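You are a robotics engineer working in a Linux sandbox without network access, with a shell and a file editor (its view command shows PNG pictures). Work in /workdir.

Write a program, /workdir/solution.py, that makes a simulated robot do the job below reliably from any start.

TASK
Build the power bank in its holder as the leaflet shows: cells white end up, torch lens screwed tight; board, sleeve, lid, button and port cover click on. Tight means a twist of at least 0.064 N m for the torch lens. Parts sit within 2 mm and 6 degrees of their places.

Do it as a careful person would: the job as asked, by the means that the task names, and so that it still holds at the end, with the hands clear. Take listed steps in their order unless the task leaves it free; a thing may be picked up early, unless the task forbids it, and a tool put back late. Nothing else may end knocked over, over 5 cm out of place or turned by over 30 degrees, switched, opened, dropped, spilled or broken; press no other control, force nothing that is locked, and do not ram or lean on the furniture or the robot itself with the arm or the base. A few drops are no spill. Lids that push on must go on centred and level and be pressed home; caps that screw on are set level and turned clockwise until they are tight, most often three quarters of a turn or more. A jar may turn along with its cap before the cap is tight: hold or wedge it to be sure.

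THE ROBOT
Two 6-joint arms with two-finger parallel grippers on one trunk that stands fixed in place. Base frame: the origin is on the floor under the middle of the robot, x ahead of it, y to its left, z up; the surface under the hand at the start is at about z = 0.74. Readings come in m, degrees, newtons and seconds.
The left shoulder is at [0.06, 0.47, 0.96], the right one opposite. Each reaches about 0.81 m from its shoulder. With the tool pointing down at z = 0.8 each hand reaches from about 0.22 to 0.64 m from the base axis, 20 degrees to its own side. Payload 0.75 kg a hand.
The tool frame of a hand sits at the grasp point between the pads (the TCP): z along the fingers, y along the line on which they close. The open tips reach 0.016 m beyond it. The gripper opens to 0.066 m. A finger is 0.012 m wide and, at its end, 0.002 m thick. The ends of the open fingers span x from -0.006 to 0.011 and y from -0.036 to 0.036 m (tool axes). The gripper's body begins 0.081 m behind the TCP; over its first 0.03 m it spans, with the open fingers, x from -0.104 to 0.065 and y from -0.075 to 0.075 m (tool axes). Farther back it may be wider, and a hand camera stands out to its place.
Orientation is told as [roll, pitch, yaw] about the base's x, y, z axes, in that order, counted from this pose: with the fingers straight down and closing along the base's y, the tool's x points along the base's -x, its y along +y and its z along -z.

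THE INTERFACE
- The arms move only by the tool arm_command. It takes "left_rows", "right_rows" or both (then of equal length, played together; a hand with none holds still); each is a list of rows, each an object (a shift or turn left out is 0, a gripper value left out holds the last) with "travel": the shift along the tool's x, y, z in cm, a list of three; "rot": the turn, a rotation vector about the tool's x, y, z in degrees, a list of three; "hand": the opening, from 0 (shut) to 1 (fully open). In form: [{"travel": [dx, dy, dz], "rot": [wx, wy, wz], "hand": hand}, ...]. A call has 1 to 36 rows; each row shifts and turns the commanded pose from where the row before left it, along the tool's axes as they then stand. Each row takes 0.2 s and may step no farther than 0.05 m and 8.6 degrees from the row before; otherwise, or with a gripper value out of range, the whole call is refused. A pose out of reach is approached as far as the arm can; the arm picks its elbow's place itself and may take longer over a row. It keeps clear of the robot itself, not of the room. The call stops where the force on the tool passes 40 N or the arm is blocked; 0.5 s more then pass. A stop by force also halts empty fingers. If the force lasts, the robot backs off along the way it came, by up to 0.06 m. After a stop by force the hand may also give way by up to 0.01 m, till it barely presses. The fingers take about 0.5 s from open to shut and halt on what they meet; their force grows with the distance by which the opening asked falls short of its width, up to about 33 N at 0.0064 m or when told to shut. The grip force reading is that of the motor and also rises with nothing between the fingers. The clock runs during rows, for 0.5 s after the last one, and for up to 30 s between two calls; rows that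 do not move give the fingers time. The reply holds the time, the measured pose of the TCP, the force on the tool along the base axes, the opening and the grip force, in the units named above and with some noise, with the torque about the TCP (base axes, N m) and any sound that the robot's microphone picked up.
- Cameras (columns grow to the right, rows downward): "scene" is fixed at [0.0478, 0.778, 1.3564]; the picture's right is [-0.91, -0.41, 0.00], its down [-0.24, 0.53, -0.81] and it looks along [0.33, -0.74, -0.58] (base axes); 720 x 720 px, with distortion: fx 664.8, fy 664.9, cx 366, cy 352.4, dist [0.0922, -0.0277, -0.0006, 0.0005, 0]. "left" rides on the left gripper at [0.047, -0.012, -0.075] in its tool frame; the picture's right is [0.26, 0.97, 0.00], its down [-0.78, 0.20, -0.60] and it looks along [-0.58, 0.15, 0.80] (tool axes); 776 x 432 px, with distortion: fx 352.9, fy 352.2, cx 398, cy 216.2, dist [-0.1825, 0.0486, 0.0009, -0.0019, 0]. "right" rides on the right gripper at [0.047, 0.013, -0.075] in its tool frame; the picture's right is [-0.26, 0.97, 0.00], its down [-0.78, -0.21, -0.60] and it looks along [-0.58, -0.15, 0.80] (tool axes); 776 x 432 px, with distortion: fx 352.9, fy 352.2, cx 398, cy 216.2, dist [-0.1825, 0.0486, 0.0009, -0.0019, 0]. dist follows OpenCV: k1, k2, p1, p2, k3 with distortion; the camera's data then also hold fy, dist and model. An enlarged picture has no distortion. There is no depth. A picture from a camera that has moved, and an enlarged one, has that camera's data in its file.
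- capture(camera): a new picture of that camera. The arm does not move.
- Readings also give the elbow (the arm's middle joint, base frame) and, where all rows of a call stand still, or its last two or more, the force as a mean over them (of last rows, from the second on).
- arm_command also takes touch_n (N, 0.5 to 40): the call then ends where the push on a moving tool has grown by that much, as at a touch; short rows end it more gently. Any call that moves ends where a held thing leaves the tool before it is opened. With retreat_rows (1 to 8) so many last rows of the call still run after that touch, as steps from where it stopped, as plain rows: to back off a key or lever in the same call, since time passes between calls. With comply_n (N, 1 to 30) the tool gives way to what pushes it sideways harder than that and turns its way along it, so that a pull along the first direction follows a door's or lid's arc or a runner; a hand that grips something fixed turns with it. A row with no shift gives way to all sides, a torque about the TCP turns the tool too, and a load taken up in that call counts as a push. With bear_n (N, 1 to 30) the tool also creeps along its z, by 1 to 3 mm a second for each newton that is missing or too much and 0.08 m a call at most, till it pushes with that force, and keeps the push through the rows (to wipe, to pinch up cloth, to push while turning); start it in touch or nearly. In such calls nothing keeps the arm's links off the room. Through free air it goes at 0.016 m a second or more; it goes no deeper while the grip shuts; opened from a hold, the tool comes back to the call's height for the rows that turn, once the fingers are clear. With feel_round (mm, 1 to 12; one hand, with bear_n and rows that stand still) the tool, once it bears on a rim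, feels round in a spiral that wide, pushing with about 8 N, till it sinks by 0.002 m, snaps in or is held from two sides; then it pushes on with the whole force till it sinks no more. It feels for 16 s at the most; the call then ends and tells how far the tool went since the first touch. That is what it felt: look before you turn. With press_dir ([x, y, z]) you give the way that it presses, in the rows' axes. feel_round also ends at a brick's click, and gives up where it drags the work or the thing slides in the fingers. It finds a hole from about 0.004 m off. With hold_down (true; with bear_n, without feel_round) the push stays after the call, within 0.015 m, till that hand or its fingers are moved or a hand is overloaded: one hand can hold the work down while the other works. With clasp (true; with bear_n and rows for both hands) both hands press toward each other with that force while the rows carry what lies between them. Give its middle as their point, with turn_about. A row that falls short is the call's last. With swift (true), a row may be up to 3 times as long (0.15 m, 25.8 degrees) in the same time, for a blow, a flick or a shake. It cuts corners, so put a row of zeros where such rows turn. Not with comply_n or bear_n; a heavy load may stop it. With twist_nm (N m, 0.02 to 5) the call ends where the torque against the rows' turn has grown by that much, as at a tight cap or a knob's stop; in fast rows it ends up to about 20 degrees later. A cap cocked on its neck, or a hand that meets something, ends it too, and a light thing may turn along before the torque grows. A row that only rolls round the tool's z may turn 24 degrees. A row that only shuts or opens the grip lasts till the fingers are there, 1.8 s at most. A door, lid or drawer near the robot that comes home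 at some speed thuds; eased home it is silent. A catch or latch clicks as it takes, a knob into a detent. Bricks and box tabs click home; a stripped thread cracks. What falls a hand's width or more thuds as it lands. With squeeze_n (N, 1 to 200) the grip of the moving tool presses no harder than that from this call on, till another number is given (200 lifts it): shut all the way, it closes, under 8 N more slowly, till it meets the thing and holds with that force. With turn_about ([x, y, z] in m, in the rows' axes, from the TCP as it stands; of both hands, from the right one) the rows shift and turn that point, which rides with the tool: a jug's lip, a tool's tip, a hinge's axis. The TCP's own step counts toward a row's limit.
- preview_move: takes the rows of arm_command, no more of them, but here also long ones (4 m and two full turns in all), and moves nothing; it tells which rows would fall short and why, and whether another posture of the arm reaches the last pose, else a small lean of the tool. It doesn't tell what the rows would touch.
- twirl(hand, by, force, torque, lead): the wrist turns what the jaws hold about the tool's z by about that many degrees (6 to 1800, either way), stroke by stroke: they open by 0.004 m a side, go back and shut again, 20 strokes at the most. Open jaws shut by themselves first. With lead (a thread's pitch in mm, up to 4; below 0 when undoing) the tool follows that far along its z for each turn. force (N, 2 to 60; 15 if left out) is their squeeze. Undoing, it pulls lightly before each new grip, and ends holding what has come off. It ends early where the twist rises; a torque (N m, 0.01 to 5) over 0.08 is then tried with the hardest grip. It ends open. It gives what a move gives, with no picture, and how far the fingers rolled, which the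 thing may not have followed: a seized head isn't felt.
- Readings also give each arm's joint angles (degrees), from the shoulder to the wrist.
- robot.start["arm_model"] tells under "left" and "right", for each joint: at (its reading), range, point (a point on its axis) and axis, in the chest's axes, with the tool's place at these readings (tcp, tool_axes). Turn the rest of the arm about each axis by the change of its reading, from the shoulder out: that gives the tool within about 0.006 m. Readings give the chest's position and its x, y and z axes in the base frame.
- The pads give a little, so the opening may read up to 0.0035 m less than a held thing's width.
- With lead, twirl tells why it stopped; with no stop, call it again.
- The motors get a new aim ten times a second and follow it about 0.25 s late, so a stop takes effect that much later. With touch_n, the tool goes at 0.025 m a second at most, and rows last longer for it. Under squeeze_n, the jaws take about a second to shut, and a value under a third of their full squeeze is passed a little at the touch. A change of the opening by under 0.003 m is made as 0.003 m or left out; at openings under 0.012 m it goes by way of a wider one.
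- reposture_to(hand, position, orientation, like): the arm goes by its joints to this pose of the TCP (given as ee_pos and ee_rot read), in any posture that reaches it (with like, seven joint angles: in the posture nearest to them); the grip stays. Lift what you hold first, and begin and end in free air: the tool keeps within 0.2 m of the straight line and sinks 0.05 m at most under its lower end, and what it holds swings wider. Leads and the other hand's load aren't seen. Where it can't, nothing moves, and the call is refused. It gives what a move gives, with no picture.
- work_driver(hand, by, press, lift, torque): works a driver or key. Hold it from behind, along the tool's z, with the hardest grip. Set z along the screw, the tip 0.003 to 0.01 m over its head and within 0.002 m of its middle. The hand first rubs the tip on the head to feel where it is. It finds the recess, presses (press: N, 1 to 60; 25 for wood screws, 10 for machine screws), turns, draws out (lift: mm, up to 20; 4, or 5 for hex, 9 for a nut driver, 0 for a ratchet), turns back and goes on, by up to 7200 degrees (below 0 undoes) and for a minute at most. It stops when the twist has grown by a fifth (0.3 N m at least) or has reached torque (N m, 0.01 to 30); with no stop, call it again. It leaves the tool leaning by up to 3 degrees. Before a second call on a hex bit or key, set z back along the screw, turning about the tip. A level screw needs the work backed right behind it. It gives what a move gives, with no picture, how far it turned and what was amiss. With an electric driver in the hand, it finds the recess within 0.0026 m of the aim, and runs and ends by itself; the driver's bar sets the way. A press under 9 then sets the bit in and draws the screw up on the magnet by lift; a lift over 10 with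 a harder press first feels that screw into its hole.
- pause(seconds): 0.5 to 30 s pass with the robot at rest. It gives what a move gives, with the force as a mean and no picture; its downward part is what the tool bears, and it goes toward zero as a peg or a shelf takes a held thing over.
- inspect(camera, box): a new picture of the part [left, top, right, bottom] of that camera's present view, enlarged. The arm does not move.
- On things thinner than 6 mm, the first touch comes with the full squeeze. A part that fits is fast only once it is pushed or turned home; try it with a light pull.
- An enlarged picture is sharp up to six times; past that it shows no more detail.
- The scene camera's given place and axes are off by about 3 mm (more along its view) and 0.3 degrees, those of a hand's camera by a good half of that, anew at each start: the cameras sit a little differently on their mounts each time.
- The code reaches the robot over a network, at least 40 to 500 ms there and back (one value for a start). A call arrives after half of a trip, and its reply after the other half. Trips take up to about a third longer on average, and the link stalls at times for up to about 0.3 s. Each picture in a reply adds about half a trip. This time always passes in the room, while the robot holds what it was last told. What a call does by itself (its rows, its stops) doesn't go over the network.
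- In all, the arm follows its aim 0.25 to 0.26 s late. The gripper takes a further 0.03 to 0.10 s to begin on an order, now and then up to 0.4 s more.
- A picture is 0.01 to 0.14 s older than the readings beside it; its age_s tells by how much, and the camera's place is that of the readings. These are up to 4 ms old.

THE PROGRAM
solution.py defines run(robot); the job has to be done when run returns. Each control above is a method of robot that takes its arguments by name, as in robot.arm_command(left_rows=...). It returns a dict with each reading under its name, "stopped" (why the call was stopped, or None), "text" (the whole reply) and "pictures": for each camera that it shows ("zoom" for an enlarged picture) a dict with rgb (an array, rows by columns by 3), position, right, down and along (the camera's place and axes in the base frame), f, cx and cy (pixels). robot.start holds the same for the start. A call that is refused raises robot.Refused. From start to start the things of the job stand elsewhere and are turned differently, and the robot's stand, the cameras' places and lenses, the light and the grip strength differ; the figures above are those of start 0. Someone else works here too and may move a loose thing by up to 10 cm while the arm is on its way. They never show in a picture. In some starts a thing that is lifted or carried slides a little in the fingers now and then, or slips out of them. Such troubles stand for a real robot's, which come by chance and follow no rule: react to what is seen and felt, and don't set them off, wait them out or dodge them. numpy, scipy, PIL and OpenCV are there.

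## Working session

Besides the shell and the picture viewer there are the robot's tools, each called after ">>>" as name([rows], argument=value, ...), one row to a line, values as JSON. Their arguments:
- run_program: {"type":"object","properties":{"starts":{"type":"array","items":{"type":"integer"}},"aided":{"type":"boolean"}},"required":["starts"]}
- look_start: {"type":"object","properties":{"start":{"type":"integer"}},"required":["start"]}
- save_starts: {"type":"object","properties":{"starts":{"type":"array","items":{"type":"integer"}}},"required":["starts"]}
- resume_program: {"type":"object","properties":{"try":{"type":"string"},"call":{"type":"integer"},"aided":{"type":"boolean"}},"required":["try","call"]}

Start 0 reads:
t: 0.0
left_ee_pos: [0.322, 0.1442, 1.031]
left_ee_rot: [0.6, 0.7, -0.1]
left_ft_force: [-0.4, 0.1, -0.2]
left_torque: [-0.02, 0.01, 0.01]
left_width: 0.066
left_gripper_force: 0.1
left_joint angles: [51.1, 12.2, 0.0, 79.7, 0.2, 89.1, 50.9]
left_elbow: [0.136, 0.3752, 1.241]
right_ee_pos: [0.3349, -0.1071, 0.9522]
right_ee_rot: [-0.7, 0.6, 0.3]
right_ft_force: [0.1, 0.0, 0.7]
right_torque: [0.0, -0.02, 0.0]
right_width: 0.066
right_gripper_force: 0.1
right_joint angles: [52.8, 21.6, 0.0, 80.9, 0.1, 78.4, 52.5]
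right_elbow: [0.1599, -0.3382, 1.217]
chest position: [-0.0, 0.0001, 0.9602]
chest axes: [[1.0, 0.0, 0.0], [0.0, 1.0, 0.0], [0.0, 0.0, 1.0]]
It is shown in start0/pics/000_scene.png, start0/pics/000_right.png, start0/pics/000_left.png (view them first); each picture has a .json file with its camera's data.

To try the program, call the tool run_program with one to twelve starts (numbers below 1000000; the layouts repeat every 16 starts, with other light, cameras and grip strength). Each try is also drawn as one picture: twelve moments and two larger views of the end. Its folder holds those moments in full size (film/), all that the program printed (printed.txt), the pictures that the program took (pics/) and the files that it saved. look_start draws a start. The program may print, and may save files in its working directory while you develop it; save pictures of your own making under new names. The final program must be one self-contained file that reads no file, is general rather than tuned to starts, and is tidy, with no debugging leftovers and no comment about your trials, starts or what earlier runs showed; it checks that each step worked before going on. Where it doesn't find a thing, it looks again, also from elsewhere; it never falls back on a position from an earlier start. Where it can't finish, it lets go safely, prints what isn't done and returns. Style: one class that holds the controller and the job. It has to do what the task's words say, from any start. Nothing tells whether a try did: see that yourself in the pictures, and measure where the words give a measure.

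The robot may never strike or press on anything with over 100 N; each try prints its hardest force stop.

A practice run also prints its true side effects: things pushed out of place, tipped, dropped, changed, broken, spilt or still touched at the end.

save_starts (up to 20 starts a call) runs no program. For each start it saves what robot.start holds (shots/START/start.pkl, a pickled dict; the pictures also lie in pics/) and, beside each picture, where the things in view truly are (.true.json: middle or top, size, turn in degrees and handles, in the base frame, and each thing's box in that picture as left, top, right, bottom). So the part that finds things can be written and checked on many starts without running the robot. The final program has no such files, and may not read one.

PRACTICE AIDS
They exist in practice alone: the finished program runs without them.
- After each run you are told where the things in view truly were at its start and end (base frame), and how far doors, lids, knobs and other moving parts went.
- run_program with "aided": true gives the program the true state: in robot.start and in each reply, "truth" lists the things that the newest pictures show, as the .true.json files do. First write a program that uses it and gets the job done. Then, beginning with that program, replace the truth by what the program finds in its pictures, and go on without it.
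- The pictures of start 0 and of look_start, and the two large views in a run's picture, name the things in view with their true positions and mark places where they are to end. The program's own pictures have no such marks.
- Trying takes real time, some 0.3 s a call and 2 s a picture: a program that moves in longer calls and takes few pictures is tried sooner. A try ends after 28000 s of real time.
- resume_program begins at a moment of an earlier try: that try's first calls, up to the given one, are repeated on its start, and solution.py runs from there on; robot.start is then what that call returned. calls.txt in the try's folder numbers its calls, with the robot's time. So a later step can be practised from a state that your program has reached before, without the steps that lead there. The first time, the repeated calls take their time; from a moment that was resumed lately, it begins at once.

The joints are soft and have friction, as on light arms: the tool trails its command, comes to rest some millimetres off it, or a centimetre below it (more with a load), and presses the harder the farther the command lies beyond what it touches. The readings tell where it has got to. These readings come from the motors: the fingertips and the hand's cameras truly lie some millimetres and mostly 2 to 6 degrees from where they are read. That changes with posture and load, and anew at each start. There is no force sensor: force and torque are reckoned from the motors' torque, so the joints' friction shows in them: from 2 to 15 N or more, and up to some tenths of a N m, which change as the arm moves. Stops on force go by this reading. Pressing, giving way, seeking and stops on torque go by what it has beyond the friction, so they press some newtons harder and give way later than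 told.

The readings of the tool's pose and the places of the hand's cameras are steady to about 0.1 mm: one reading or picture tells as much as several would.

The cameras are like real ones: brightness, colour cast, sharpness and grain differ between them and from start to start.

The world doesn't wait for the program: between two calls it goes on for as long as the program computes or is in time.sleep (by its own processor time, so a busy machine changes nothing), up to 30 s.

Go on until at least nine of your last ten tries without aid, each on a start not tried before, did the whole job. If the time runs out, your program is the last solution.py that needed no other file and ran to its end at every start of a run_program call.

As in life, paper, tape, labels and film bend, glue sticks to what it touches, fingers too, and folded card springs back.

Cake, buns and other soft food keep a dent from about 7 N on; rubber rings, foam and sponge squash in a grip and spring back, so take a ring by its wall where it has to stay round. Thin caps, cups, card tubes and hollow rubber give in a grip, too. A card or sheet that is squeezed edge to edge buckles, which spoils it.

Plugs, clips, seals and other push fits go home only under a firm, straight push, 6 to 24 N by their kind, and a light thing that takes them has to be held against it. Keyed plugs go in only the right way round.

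```bash
cd /workdir; ls -laR . | head -50; cat start0/pics/*.json; nproc; free -g; python3 -c "import sys,cv2,numpy,scipy;print(sys.version,cv2.__version__,numpy.__version__,scipy.__version__)"; pip list 2>/dev/null
```

```text
.:
total 16
drwxr-xr-x  4 agent agent 4096 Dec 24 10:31 .
drwxr-xr-x 22 root  root  4096 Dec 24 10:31 ..
drwxr-xr-x  2 agent agent 4096 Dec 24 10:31 pics
drwxr-xr-x  3 agent agent 4096 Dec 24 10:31 start0

./pics:
total 8
drwxr-xr-x 2 agent agent 4096 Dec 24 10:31 .
drwxr-xr-x 4 agent agent 4096 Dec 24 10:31 ..

./start0:
total 12
drwxr-xr-x 3 agent agent 4096 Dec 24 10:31 .
drwxr-xr-x 4 agent agent 4096 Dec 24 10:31 ..
drwxr-xr-x 2 agent agent 4096 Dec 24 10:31 pics

./start0/pics:
total 1496
drwxr-xr-x 2 agent agent   4096 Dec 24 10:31 .
drwxr-xr-x 3 agent agent   4096 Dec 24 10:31 ..
-rw-r--r-- 1 agent agent    275 Jan  1  1970 000_left.json
-rw-r--r-- 1 agent agent 465060 Jan  1  1970 000_left.png
-rw-r--r-- 1 agent agent    278 Jan  1  1970 000_right.json
-rw-r--r-- 1 agent agent 403280 Jan  1  1970 000_right.png
-rw-r--r-- 1 agent agent    276 Jan  1  1970 000_scene.json
-rw-r--r-- 1 agent agent 635186 Jan  1  1970 000_scene.png
{"position": [0.2757, 0.1317, 1.107], "right": [-0.2522, 0.9675, 0.0133], "down": [0.7843, 0.1964, 0.5885], "along": [0.5669, 0.1589, -0.8084], "f": 352.9, "cx": 398.0, "cy": 216.2, "fy": 352.2, "dist": [-0.1825, 0.0486, 0.0009, -0.0019, 0], "model": "radial", "age_s": 0.03}{"position": [0.2871, -0.0931, 1.0283], "right": [0.2526, 0.9675, -0.0153], "down": [0.7834, -0.1952, 0.5902], "along": [0.568, -0.1611, -0.8072], "f": 352.9, "cx": 398.0, "cy": 216.2, "fy": 352.2, "dist": [-0.1825, 0.0486, 0.0009, -0.0019, 0], "model": "radial", "age_s": 0.04}{"position": [0.0478, 0.778, 1.3564], "right": [-0.9115, -0.4114, 0.0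], "down": [-0.2392, 0.5299, -0.8136], "along": [0.3347, -0.7416, -0.5814], "f": 664.8, "cx": 366.0, "cy": 352.4, "fy": 664.9, "dist": [0.0922, -0.0277, -0.0006, 0.0005, 0], "model": "radial", "age_s": 0.07}2
               total        used        free      shared  buff/cache   available
Mem:               3           0           3           0           0           3
Swap:              0           0           0
3.13.15 (main, Aug  5 2026, 12:25:43) [GCC 15.3.0] 4.12.0 2.3.5 1.16.1
```

View /workdir/start0/pics/000_scene.png

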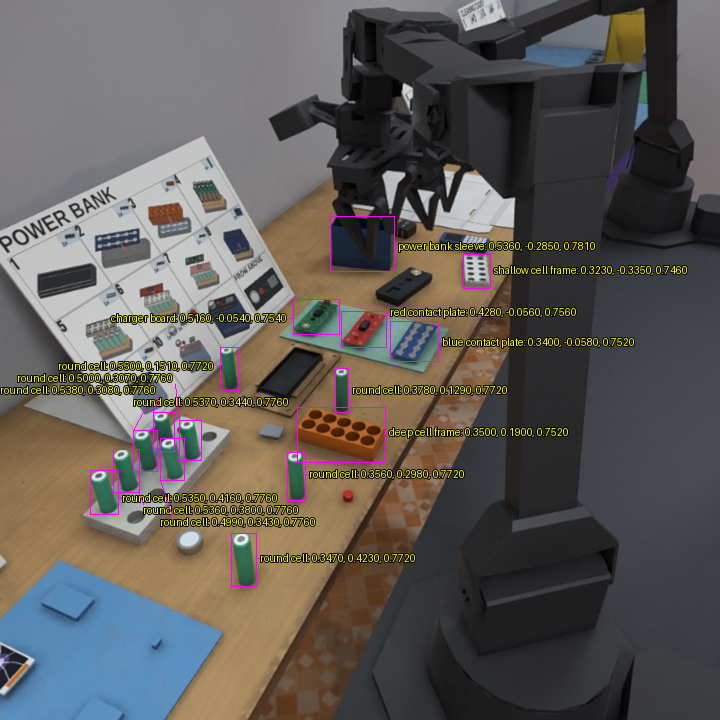

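View /workdir/start0/pics/000_right.png

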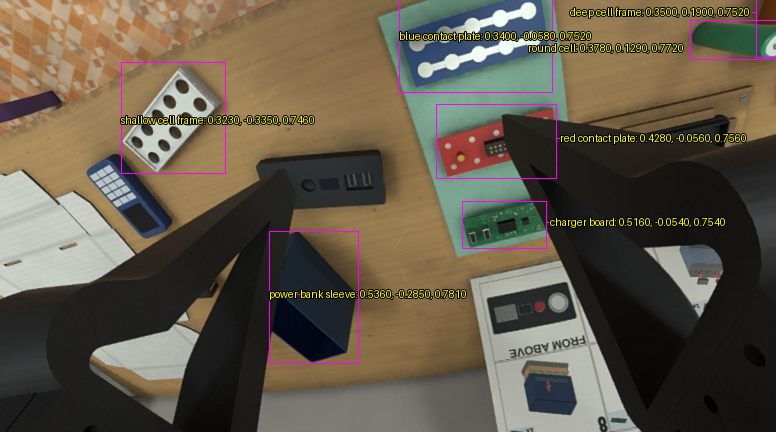

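View /workdir/start0/pics/000_left.png

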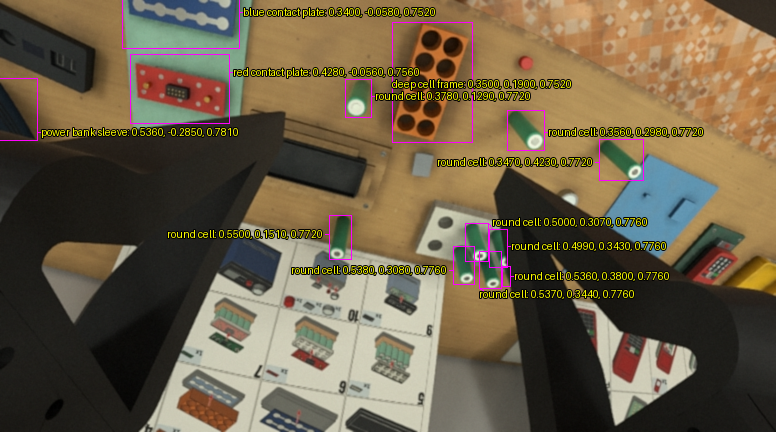

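>>> save_starts(starts=[0,1,2,3,4,5,6,7,8,9,10,11,12,13,14,15])

```text
shots/0: start.pkl, pics/000_scene.true.json, pics/000_right.true.json, pics/000_left.true.json
shots/1: start.pkl, pics/000_scene.true.json, pics/000_right.true.json, pics/000_left.true.json
shots/2: start.pkl, pics/000_scene.true.json, pics/000_right.true.json, pics/000_left.true.json
shots/3: start.pkl, pics/000_scene.true.json, pics/000_right.true.json, pics/000_left.true.json
shots/4: start.pkl, pics/000_scene.true.json, pics/000_right.true.json, pics/000_left.true.json
shots/5: start.pkl, pics/000_scene.true.json, pics/000_right.true.json, pics/000_left.true.json
shots/6: start.pkl, pics/000_scene.true.json, pics/000_right.true.json, pics/000_left.true.json
shots/7: start.pkl, pics/000_scene.true.json, pics/000_right.true.json, pics/000_left.true.json
shots/8: start.pkl, pics/000_scene.true.json, pics/000_right.true.json, pics/000_left.true.json
shots/9: start.pkl, pics/000_scene.true.json, pics/000_right.true.json, pics/000_left.true.json
shots/10: start.pkl, pics/000_scene.true.json, pics/000_right.true.json, pics/000_left.true.json
shots/11: start.pkl, pics/000_scene.true.json, pics/000_right.true.json, pics/000_left.true.json
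shots/12: start.pkl, pics/000_scene.true.json, pics/000_right.true.json, pics/000_left.true.json
shots/13: start.pkl, pics/000_scene.true.json, pics/000_right.true.json, pics/000_left.true.json
shots/14: start.pkl, pics/000_scene.true.json, pics/000_right.true.json, pics/000_left.true.json
shots/15: start.pkl, pics/000_scene.true.json, pics/000_right.true.json, pics/000_left.true.json
```

```bash
cd /workdir; ls -R shots | head -40; cat shots/0/pics/*scene.true.json; python3 -c "
import pickle
d=pickle.load(open('shots/0/start.pkl','rb'))
for k,v in d.items():
    if k!='pictures': print(k,v)
for k,v in d['pictures'].items(): print(k,{a:(b if a!='rgb' else b.shape) for a,b in v.items()})
"
```

```text
shots:
0
1
10
11
12
13
14
15
2
3
4
5
6
7
8
9

shots/0:
pics
start.pkl

shots/0/pics:
000_left.json
000_left.png
000_left.true.json
000_right.json
000_right.png
000_right.true.json
000_scene.json
000_scene.png
000_scene.true.json

shots/1:
pics
start.pkl

shots/1/pics:
000_left.json
000_left.png
{"time_s": 0.0, "things": [{"name": "blue contact plate", "centre": [0.34, -0.058, 0.752], "size": [0.106, 0.043, 0.002], "yaw": -89.0, "tilt": 0, "foot_top_z": [0.751, 0.753], "box": [390, 321, 438, 361]}, {"name": "deep cell frame", "centre": [0.35, 0.19, 0.752], "size": [0.107, 0.044, 0.024], "yaw": -177.0, "tilt": 0, "foot_top_z": [0.74, 0.764], "box": [297, 407, 385, 462]}, {"name": "round cell", "centre": [0.535, 0.416, 0.776], "size": [0.018, 0.018, 0.065], "yaw": -88.0, "tilt": 0, "foot_top_z": [0.744, 0.809], "box": [90, 470, 118, 514]}, {"name": "round cell", "centre": [0.536, 0.38, 0.776], "size": [0.018, 0.018, 0.065], "yaw": -88.0, "tilt": 0, "foot_top_z": [0.744, 0.809], "box": [113, 449, 139, 492]}, {"name": "round cell", "centre": [0.537, 0.344, 0.776], "size": [0.018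, 0.018, 0.065], "yaw": -88.0, "tilt": 0, "foot_top_z": [0.744, 0.809], "box": [133, 430, 157, 471]}, {"name": "round cell", "centre": [0.538, 0.308, 0.776], "size": [0.018, 0.018, 0.065], "yaw": -88.0, "tilt": 0, "foot_top_z": [0.744, 0.809], "box": [153, 412, 174, 451]}, {"name": "round cell", "centre": [0.55, 0.151, 0.772], "size": [0.018, 0.018, 0.065], "yaw": 78.0, "tilt": 0, "foot_top_z": [0.74, 0.805], "box": [220, 347, 238, 390]}, {"name": "round cell", "centre": [0.347, 0.423, 0.772], "size": [0.018, 0.018, 0.065], "yaw": -90.0, "tilt": 0, "foot_top_z": [0.74, 0.805], "box": [231, 533, 256, 586]}, {"name": "round cell", "centre": [0.356, 0.298, 0.772], "size": [0.018, 0.018, 0.065], "yaw": 173.0, "tilt": 0, "foot_top_z": [0.74, 0.805], "box": [287, 452, 305, 500]}, {"name": "round cell", "centre": [0.499, 0.343, 0.776], "size": [0.018, 0.018, 0.065], "yaw": -88.0, "tilt": 0, "foot_top_z": [0.744, 0.809], "box": [160, 438, 184, 480]}, {"name": "round cell", "centre": [0.5, 0.307, 0.776], "size": [0.018, 0.018, 0.065], "yaw": -88.0, "tilt": 0, "foot_top_z": [0.744, 0.809], "box": [179, 420, 201, 460]}, {"name": "round cell", "centre": [0.378, 0.129, 0.772], "size": [0.018, 0.018, 0.065], "yaw": 15.0, "tilt": 0, "foot_top_z": [0.74, 0.805], "box": [335, 368, 348, 412]}, {"name": "shallow cell frame", "centre": [0.323, -0.335, 0.746], "size": [0.107, 0.044, 0.011], "yaw": -71.0, "tilt": 0, "foot_top_z": [0.74, 0.751], "box": [463, 254, 490, 288]}, {"name": "red contact plate", "centre": [0.428, -0.056, 0.756], "size": [0.1, 0.038, 0.01], "yaw": -89.0, "tilt": 0, "foot_top_z": [0.751, 0.761], "box": [341, 311, 386, 347]}, {"name": "charger board", "centre": [0.516, -0.054, 0.754], "size": [0.096, 0.038, 0.014], "yaw": -89.0, "tilt": 0, "foot_top_z": [0.747, 0.761], "box":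 [293, 299, 339, 334]}, {"name": "power bank sleeve", "centre": [0.536, -0.285, 0.781], "size": [0.114, 0.051, 0.082], "yaw": 13.0, "tilt": 0, "foot_top_z": [0.74, 0.822], "box": [330, 216, 394, 271]}]}stopped None
text t: 0.0
left_ee_pos: [0.322, 0.1442, 1.031]
left_ee_rot: [0.6, 0.7, -0.1]
left_ft_force: [-0.4, 0.1, -0.2]
left_torque: [-0.02, 0.01, 0.01]
left_width: 0.066
left_gripper_force: 0.1
left_joint angles: [51.1, 12.2, 0.0, 79.7, 0.2, 89.1, 50.9]
left_elbow: [0.136, 0.3752, 1.241]
right_ee_pos: [0.3349, -0.1071, 0.9522]
right_ee_rot: [-0.7, 0.6, 0.3]
right_ft_force: [0.1, 0.0, 0.7]
right_torque: [0.0, -0.02, 0.0]
right_width: 0.066
right_gripper_force: 0.1
right_joint angles: [52.8, 21.6, 0.0, 80.9, 0.1, 78.4, 52.5]
right_elbow: [0.1599, -0.3382, 1.217]
chest position: [-0.0, 0.0001, 0.9602]
chest axes: [[1.0, 0.0, 0.0], [0.0, 1.0, 0.0], [0.0, 0.0, 1.0]]
t 0.0
left_ee_pos [0.322, 0.1442, 1.031]
left_ee_rot [0.6, 0.7, -0.1]
left_ft_force [-0.4, 0.1, -0.2]
left_torque [-0.02, 0.01, 0.01]
left_width 0.066
left_gripper_force 0.1
left_joint angles [51.1, 12.2, 0.0, 79.7, 0.2, 89.1, 50.9]
left_elbow [0.136, 0.3752, 1.241]
right_ee_pos [0.3349, -0.1071, 0.9522]
right_ee_rot [-0.7, 0.6, 0.3]
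right_ft_force [0.1, 0.0, 0.7]
right_torque [0.0, -0.02, 0.0]
right_width 0.066
right_gripper_force 0.1
right_joint angles [52.8, 21.6, 0.0, 80.9, 0.1, 78.4, 52.5]
right_elbow [0.1599, -0.3382, 1.217]
chest position [-0.0, 0.0001, 0.9602]
chest axes [[1.0, 0.0, 0.0], [0.0, 1.0, 0.0], [0.0, 0.0, 1.0]]
arm_model {'left': {'at': [51.12, 12.2, 0.0, 79.69, 0.18, 89.06, 50.93], 'range': [[-175.0, 175.0], [-104.0, 70.0], [0.0, 0.0], [2.0, 178.0], [-175.0, 175.0], [-105.0, 126.0], [-175.0, 175.0]], 'point': [[0.06, 0.47, -0.048], [0.06, 0.47, 0.0], [0.06, 0.47, 0.0], [0.1363, 0.3753, 0.2806], [0.2618, 0.2197, 0.274], [0.3245, 0.1419, 0.2707], [0.3232, 0.143, 0.166]], 'axis': [[0.0, 0.0, -1.0], [0.7785, 0.6276, 0.0], [0.0, 0.0, 0.0], [0.7785, 0.6276, 0.0], [-0.6273, 0.7781, 0.033], [0.7784, 0.6277, -0.0032], [0.0129, -0.0108, 0.9999]], 'slides': [False, False, False, False, False, False, False], 'tcp': [0.322, 0.1441, 0.071], 'tool_axes': [[-0.9999, 0.0024, 0.0121], [0.0025, 0.9999, 0.0108], [-0.0121, 0.0108, -0.9999]]}, 'right': {'at': [52.83, 21.6, 0.0, 80.94, 0.1, 78.43, 52.49], 'range': [[-175.0, 175.0], [-104.0, 70.0], [0.0, 0.0], [2.0, 178.0], [-175.0, 175.0], [-105.0, 126.0], [-175.0, 175.0]], 'point': [[0.06, -0.47, -0.048], [0.06, -0.47, 0.0], [0.06, -0.47, 0.0], [0.1602, -0.3379, 0.257], [0.2782, -0.1823, 0.2136], [0.3371, -0.1045, 0.1919], [0.3359, -0.1059, 0.0871]], 'axis': [[0.0, 0.0, 1.0], [-0.7968, 0.6043, 0.0], [0.0, 0.0, 0.0], [-0.7968, 0.6043, 0.0], [0.5898, 0.7778, -0.2172], [-0.7966, 0.6046, 0.0018], [-0.0117, -0.0125, -0.9999]], 'slides': [False, False, False, False, False, False, False], 'tcp': [0.3349, -0.107, -0.0079], 'tool_axes': [[-0.9999, -0.0047, 0.011], [-0.0048, 0.9999, -0.0124], [-0.0109, -0.0125, -0.9999]]}}
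scene {'position': array([0.0478, 0.778 , 1.3564]), 'right': array([-0.9115, -0.4114,  0.    ]), 'down': array([-0.2392,  0.5299, -0.8136]), 'along': array([ 0.3347, -0.7416, -0.5814]), 'f': 664.8, 'cx': 366.0, 'cy': 352.4, 'fy': 664.9, 'dist': array([ 0.0922, -0.0277, -0.0006,  0.0005,  0.    ]), 'model': 'radial', 'age_s': 0.07, 'rgb': (720, 720, 3)}
right {'position': array([ 0.2871, -0.0931,  1.0283]), 'right': array([ 0.2526,  0.9675, -0.0153]), 'down': array([ 0.7834, -0.1952,  0.5902]), 'along': array([ 0.568 , -0.1611, -0.8072]), 'f': 352.9, 'cx': 398.0, 'cy': 216.2, 'fy': 352.2, 'dist': array([-0.1825,  0.0486,  0.0009, -0.0019,  0.    ]), 'model': 'radial', 'age_s': 0.04, 'rgb': (432, 776, 3)}
left {'position': array([0.2757, 0.1317, 1.107 ]), 'right': array([-0.2522,  0.9675,  0.0133]), 'down': array([0.7843, 0.1964, 0.5885]), 'along': array([ 0.5669,  0.1589, -0.8084]), 'f': 352.9, 'cx': 398.0, 'cy': 216.2, 'fy': 352.2, 'dist': array([-0.1825,  0.0486,  0.0009, -0.0019,  0.    ]), 'model': 'radial', 'age_s': 0.03, 'rgb': (432, 776, 3)}
```

```bash
cd /workdir; mkdir -p dev/v; cat > dev/mont.py <<'E'
import sys,cv2,numpy as np
def mont(ims,cols,scale=1.0):
    h=max(i.shape[0] for i in ims); w=max(i.shape[1] for i in ims)
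    rows=(len(ims)+cols-1)//cols
    M=np.zeros((rows*h,cols*w,3),np.uint8)
    for k,i in enumerate(ims):
        M[(k//cols)*h:(k//cols)*h+i.shape[0],(k%cols)*w:(k%cols)*w+i.shape[1]]=i
    if scale!=1: M=cv2.resize(M,None,fx=scale,fy=scale,interpolation=cv2.INTER_AREA if scale<1 else cv2.INTER_CUBIC)
    return M
if __name__=='__main__':
    out,cols,scale=sys.argv[1],int(sys.argv[2]),float(sys.argv[3])
    ims=[]
    for f in sys.argv[4:]:
        i=cv2.imread(f); cv2.putText(i,f[-34:],(4,16),0,0.55,(0,255,255),1); ims.append(i)
    cv2.imwrite(out,mont(ims,cols,scale))
E
python3 dev/mont.py dev/v/a.png 3 0.9 shots/{1,2,3,4,5,6}/pics/000_scene.png
python3 dev/mont.py dev/v/b.png 3 0.9 shots/{7,8,9,10,11,12}/pics/000_scene.png
cat > solution.py <<'E'
def run(robot):
    print(robot.start.get('truth'))
    for box in ([0,130,300,430],[0,170,150,320],[90,140,240,290],[20,280,170,430],[130,230,300,400],[240,330,400,490],[270,240,460,380],[70,400,270,600]):
        r=robot.inspect(camera='scene',box=box)
        print({k:(v if k!='rgb' else v.shape) for k,v in r['pictures']['zoom'].items()}, r['t'] if 't' in r else None)
    print(r)
E
```

```text
(no output)
```

>>> run_program(starts=[0], aided=true)

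```text
start 0: the program ran to its end; ended at 3 s after 8 calls; force stops 0; side effects: none; picture: runs/002_start0/film.png
truly, at the start (base frame, m): blue contact plate middle [0.34, -0.058, 0.752], turned -89.0 degrees; deep cell frame middle [0.35, 0.19, 0.752], turned -177.0 degrees; round cell middle [0.535, 0.416, 0.776], turned -88.0 degrees; round cell middle [0.536, 0.38, 0.776], turned -88.0 degrees; round cell middle [0.537, 0.344, 0.776], turned -88.0 degrees; round cell middle [0.538, 0.308, 0.776], turned -88.0 degrees; round cell middle [0.55, 0.151, 0.772], turned 78.0 degrees; round cell middle [0.347, 0.423, 0.772], turned -90.0 degrees; round cell middle [0.356, 0.298, 0.772], turned 173.0 degrees; round cell middle [0.499, 0.343, 0.776], turned -88.0 degrees; round cell middle [0.5, 0.307, 0.776], turned -88.0 degrees; round cell middle [0.378, 0.129, 0.772], turned 15.0 degrees; shallow cell frame middle [0.323, -0.335, 0.746], turned -71.0 degrees; red contact plate middle [0.428, -0.056, 0.756], turned -89.0 degrees; charger board middle [0.516, -0.054, 0.754], turned -89.0 degrees; power bank sleeve middle [0.536, -0.285, 0.781], turned 13.0 degrees
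truly, at the end (base frame, m): blue contact plate middle [0.34, -0.058, 0.752], turned -89.0 degrees; deep cell frame middle [0.35, 0.19, 0.752], turned -177.0 degrees; round cell middle [0.535, 0.416, 0.776], turned -88.0 degrees; round cell middle [0.536, 0.38, 0.776], turned -88.0 degrees; round cell middle [0.537, 0.344, 0.776], turned -88.0 degrees; round cell middle [0.538, 0.308, 0.776], turned -88.0 degrees; round cell middle [0.55, 0.151, 0.772], turned 78.0 degrees; round cell middle [0.347, 0.423, 0.772], turned -90.0 degrees; round cell middle [0.356, 0.298, 0.772], turned 173.0 degrees; round cell middle [0.499, 0.343, 0.776], turned -88.0 degrees; round cell middle [0.5, 0.307, 0.776], turned -88.0 degrees; round cell middle [0.378, 0.129, 0.772], turned 15.0 degrees; shallow cell frame middle [0.323, -0.335, 0.746], turned -71.0 degrees; red contact plate middle [0.428, -0.056, 0.756], turned -89.0 degrees; charger board middle [0.516, -0.054, 0.754], turned -89.0 degrees; power bank sleeve middle [0.536, -0.285, 0.781], turned 13.0 degrees
, 'foot_top_z': [0.74, 0.805]}, {'name': 'round cell', 'centre': [0.356, 0.298, 0.772], 'size': [0.018, 0.018, 0.065], 'yaw': 173.0, 'tilt': 0, 'foot_top_z': [0.74, 0.805]}, {'name': 'round cell', 'centre': [0.499, 0.343, 0.776], 'size': [0.018, 0.018, 0.065], 'yaw': -88.0, 'tilt': 0, 'foot_top_z': [0.744, 0.809]}, {'name': 'round cell', 'centre': [0.5, 0.307, 0.776], 'size': [0.018, 0.018, 0.065], 'yaw': -88.0, 'tilt': 0, 'foot_top_z': [0.744, 0.809]}, {'name': 'round cell', 'centre': [0.378, 0.129, 0.772], 'size': [0.018, 0.018, 0.065], 'yaw': 15.0, 'tilt': 0, 'foot_top_z': [0.74, 0.805]}, {'name': 'shallow cell frame', 'centre': [0.323, -0.335, 0.746], 'size': [0.107, 0.044, 0.011], 'yaw': -71.0, 'tilt': 0, 'foot_top_z':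 [0.74, 0.751]}, {'name': 'red contact plate', 'centre': [0.428, -0.056, 0.756], 'size': [0.1, 0.038, 0.01], 'yaw': -89.0, 'tilt': 0, 'foot_top_z': [0.751, 0.761]}, {'name': 'charger board', 'centre': [0.516, -0.054, 0.754], 'size': [0.096, 0.038, 0.014], 'yaw': -89.0, 'tilt': 0, 'foot_top_z': [0.747, 0.761]}, {'name': 'power bank sleeve', 'centre': [0.536, -0.285, 0.781], 'size': [0.114, 0.051, 0.082], 'yaw': 13.0, 'tilt': 0, 'foot_top_z': [0.74, 0.822]}], 'pictures': {'zoom': {'position': array([0.0478, 0.778 , 1.3564]), 'right': array([-0.9115, -0.4114,  0.    ]), 'down': array([-0.2392,  0.5299, -0.8136]), 'along': array([ 0.3347, -0.7416, -0.5814]), 'f': 2423.4, 'cx': 1063.6, 'cy': -171.2, 'age_s': 0.044, 'rgb': array([[[110, 111, 109],
        [109, 109, 108],
        [110, 111, 108],
        ...,
        [122,  98,  68],
        [121,  97,  68],
        [120,  96,  67]],

       [[107, 108, 106],
        [109, 110, 107],
        [111, 112, 110],
        ...,
        [122,  98,  69],
        [122,  98,  69],
        [120,  96,  67]],

       [[106, 107, 106],
        [108, 110, 108],
        [111, 112, 110],
        ...,
        [121,  98,  70],
        [121,  97,  69],
        [120,  96,  67]],

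       ...,

       [[ 70, 111, 152],
        [ 70, 111, 152],
        [ 71, 112, 153],
        ...,
        [137, 111,  77],
        [135, 109,  75],
        [135, 109,  75]],

       [[ 70, 110, 151],
        [ 71, 111, 152],
        [ 71, 112, 153],
        ...,
        [136, 110,  77],
        [135, 109,  76],
        [135, 109,  75]],

       [[ 68, 110, 150],
        [ 70, 111, 151],
        [ 71, 112, 152],
        ...,
        [137, 111,  77],
        [135, 108,  75],
        [137, 111,  76]]], shape=(720, 720, 3), dtype=uint8)}}}
```

View /workdir/dev/v/a.png

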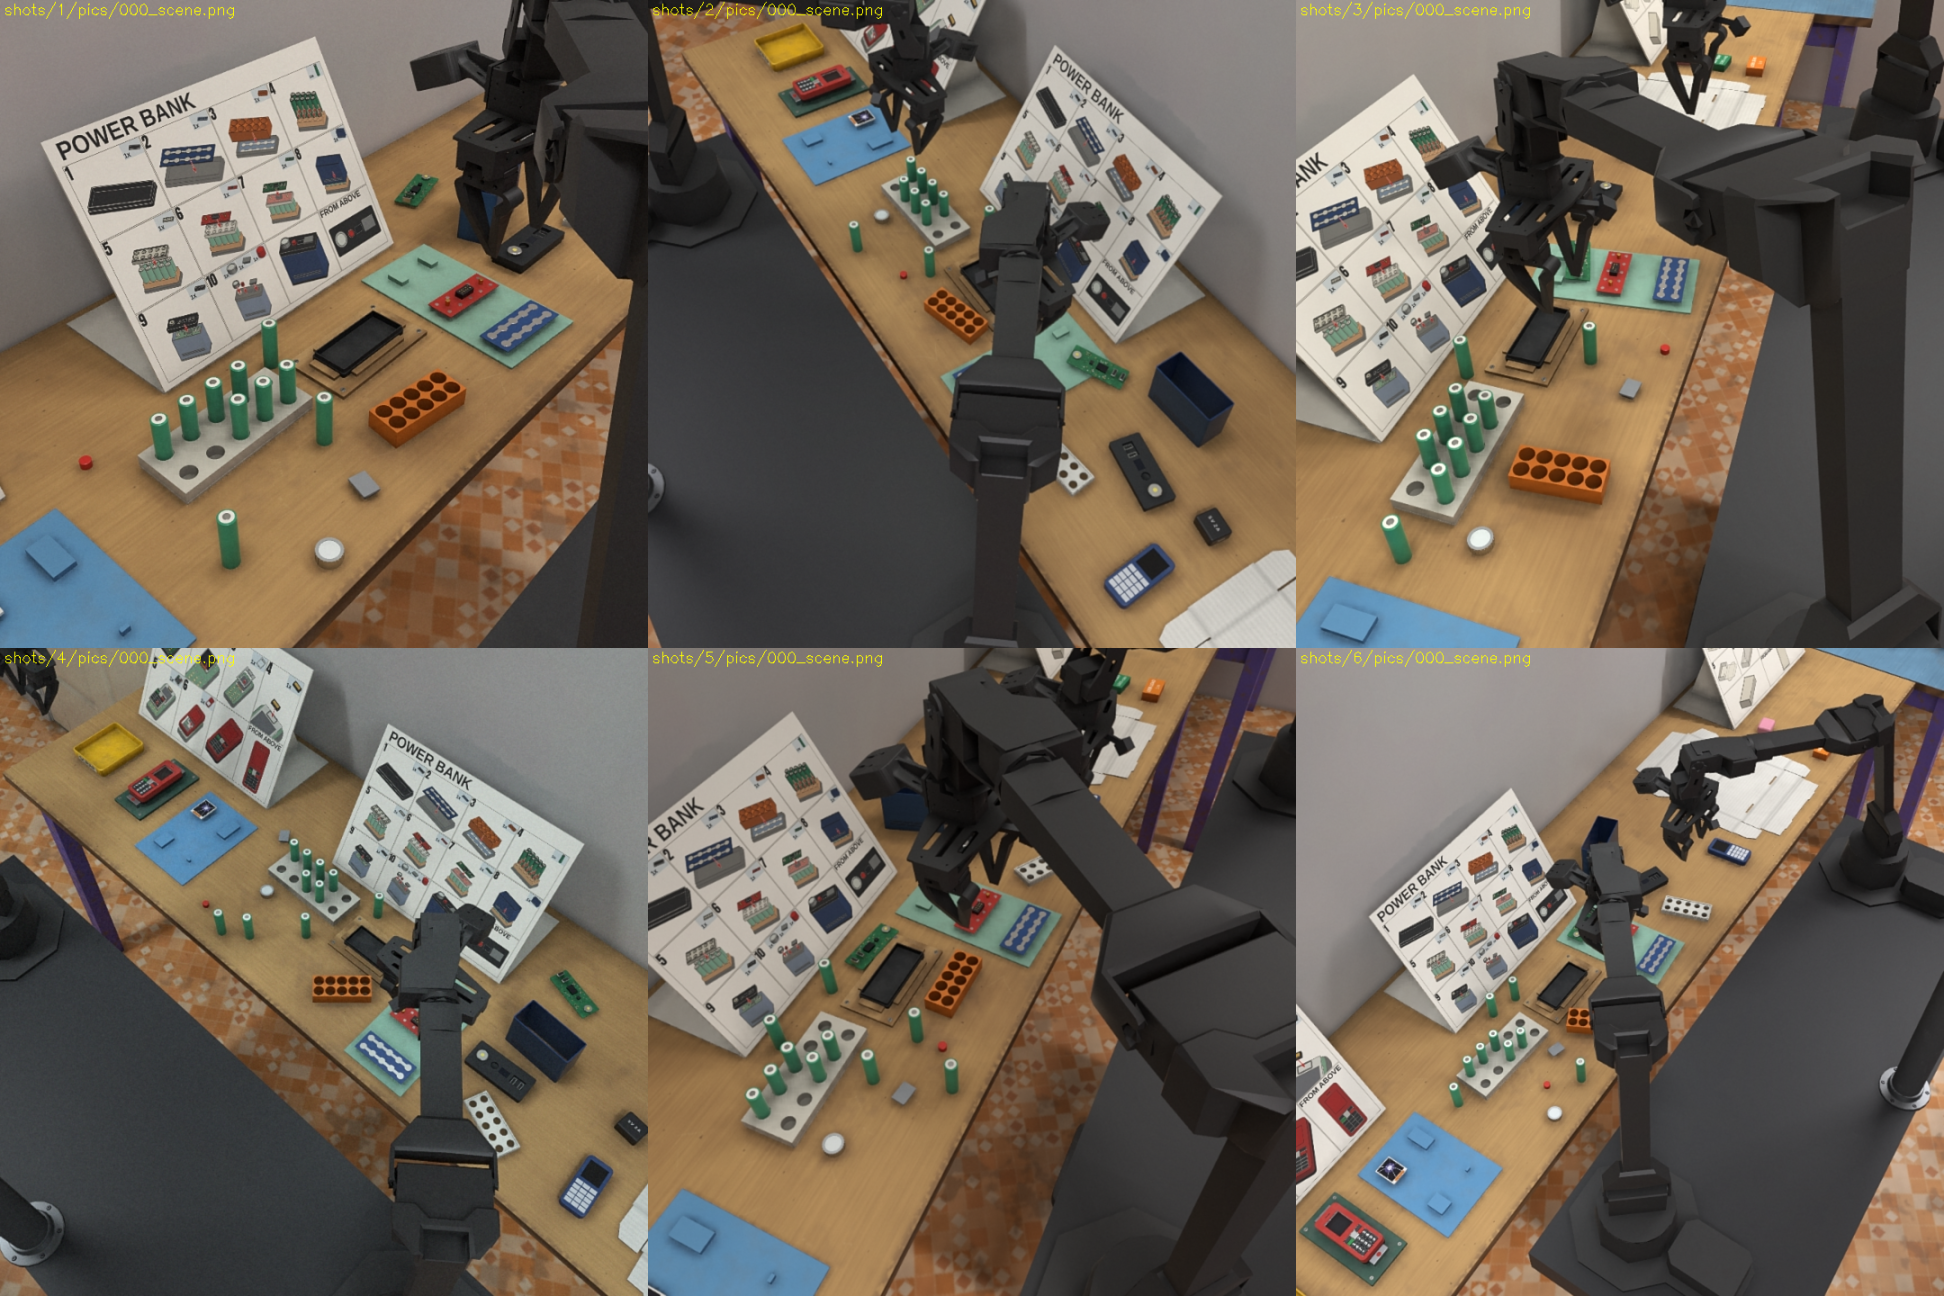

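```bash
cd /workdir; ls runs/*; ls runs/002_start0/pics; cat > solution.py <<'E'
def run(robot):
    cs=[(135,205),(210,175),(280,148),(345,115),(175,295),(250,255),(315,220),(372,185),(210,368),(280,320),(338,285),(392,252)]
    for (u,v) in cs:
        r=robot.inspect(camera='scene',box=[u-50,v-50,u+50,v+50])
    for (u,v) in [(400,385),(465,455),(515,330),(580,365),(465,210),(585,275),(365,612),(405,540),(95,513),(250,480)]:
        r=robot.inspect(camera='scene',box=[u-75,v-75,u+75,v+75])
E
```

```text
calls.txt
film
film.png
pics
printed.txt
solution.py
000_left.json
000_left.png
000_right.json
000_right.png
000_scene.json
000_scene.png
001_zoom.json
001_zoom.png
002_zoom.json
002_zoom.png
003_zoom.json
003_zoom.png
004_zoom.json
004_zoom.png
005_zoom.json
005_zoom.png
006_zoom.json
006_zoom.png
007_zoom.json
007_zoom.png
008_zoom.json
008_zoom.png
```

>>> run_program(starts=[1])

```text
start 1: the program ran to its end; ended at 3 s after 22 calls; force stops 0; side effects: none; picture: runs/003_start1/film.png
truly, at the start (base frame, m): blue contact plate middle [0.401, -0.06, 0.752], turned -94.0 degrees; deep cell frame middle [0.407, 0.142, 0.752], turned -98.0 degrees; round cell middle [0.557, 0.377, 0.776], turned -90.0 degrees; round cell middle [0.557, 0.341, 0.776], turned -90.0 degrees; round cell middle [0.557, 0.305, 0.776], turned -90.0 degrees; round cell middle [0.557, 0.269, 0.776], turned -90.0 degrees; round cell middle [0.588, 0.192, 0.772], turned 165.0 degrees; round cell middle [0.419, 0.412, 0.772], turned 161.0 degrees; round cell middle [0.458, 0.241, 0.772], turned -157.0 degrees; round cell middle [0.519, 0.305, 0.776], turned -90.0 degrees; round cell middle [0.519, 0.269, 0.776], turned -90.0 degrees; round cell middle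 [0.519, 0.233, 0.776], turned -90.0 degrees; shallow cell frame middle [0.442, -0.353, 0.746], turned 15.0 degrees; red contact plate middle [0.489, -0.066, 0.756], turned -94.0 degrees; charger board middle [0.709, -0.255, 0.747], turned 106.0 degrees; power bank sleeve middle [0.576, -0.25, 0.781], turned -75.0 degrees
truly, at the end (base frame, m): blue contact plate middle [0.401, -0.06, 0.752], turned -94.0 degrees; deep cell frame middle [0.407, 0.142, 0.752], turned -98.0 degrees; round cell middle [0.557, 0.377, 0.776], turned -90.0 degrees; round cell middle [0.557, 0.341, 0.776], turned -90.0 degrees; round cell middle [0.557, 0.305, 0.776], turned -90.0 degrees; round cell middle [0.557, 0.269, 0.776], turned -90.0 degrees; round cell middle [0.588, 0.192, 0.772], turned 165.0 degrees; round cell middle [0.419, 0.412, 0.772], turned 161.0 degrees; round cell middle [0.458, 0.241, 0.772], turned -157.0 degrees; round cell middle [0.519, 0.305, 0.776], turned -90.0 degrees; round cell middle [0.519, 0.269, 0.776], turned -90.0 degrees; round cell middle [0.519, 0.233, 0.776], turned -90.0 degrees; shallow cell frame middle [0.442, -0.353, 0.746], turned 15.0 degrees; red contact plate middle [0.489, -0.066, 0.756], turned -94.0 degrees; charger board middle [0.709, -0.255, 0.747], turned 106.0 degrees; power bank sleeve middle [0.576, -0.25, 0.781], turned -75.0 degrees
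```

```bash
cd /workdir; R=runs/003_start1/pics; python3 dev/mont.py dev/v/a.png 3 0.8 $R/00{1,2,3,4,5,6}_zoom.png;  python3 dev/mont.py dev/v/b.png 3 0.8 $R/0{07,08,09,10,11,12}_zoom.png; python3 dev/mont.py dev/v/c.png 3 0.8 $R/0{13,14,15,16,17,18,19,20,22}_zoom.png
```

```text
(no output)
```

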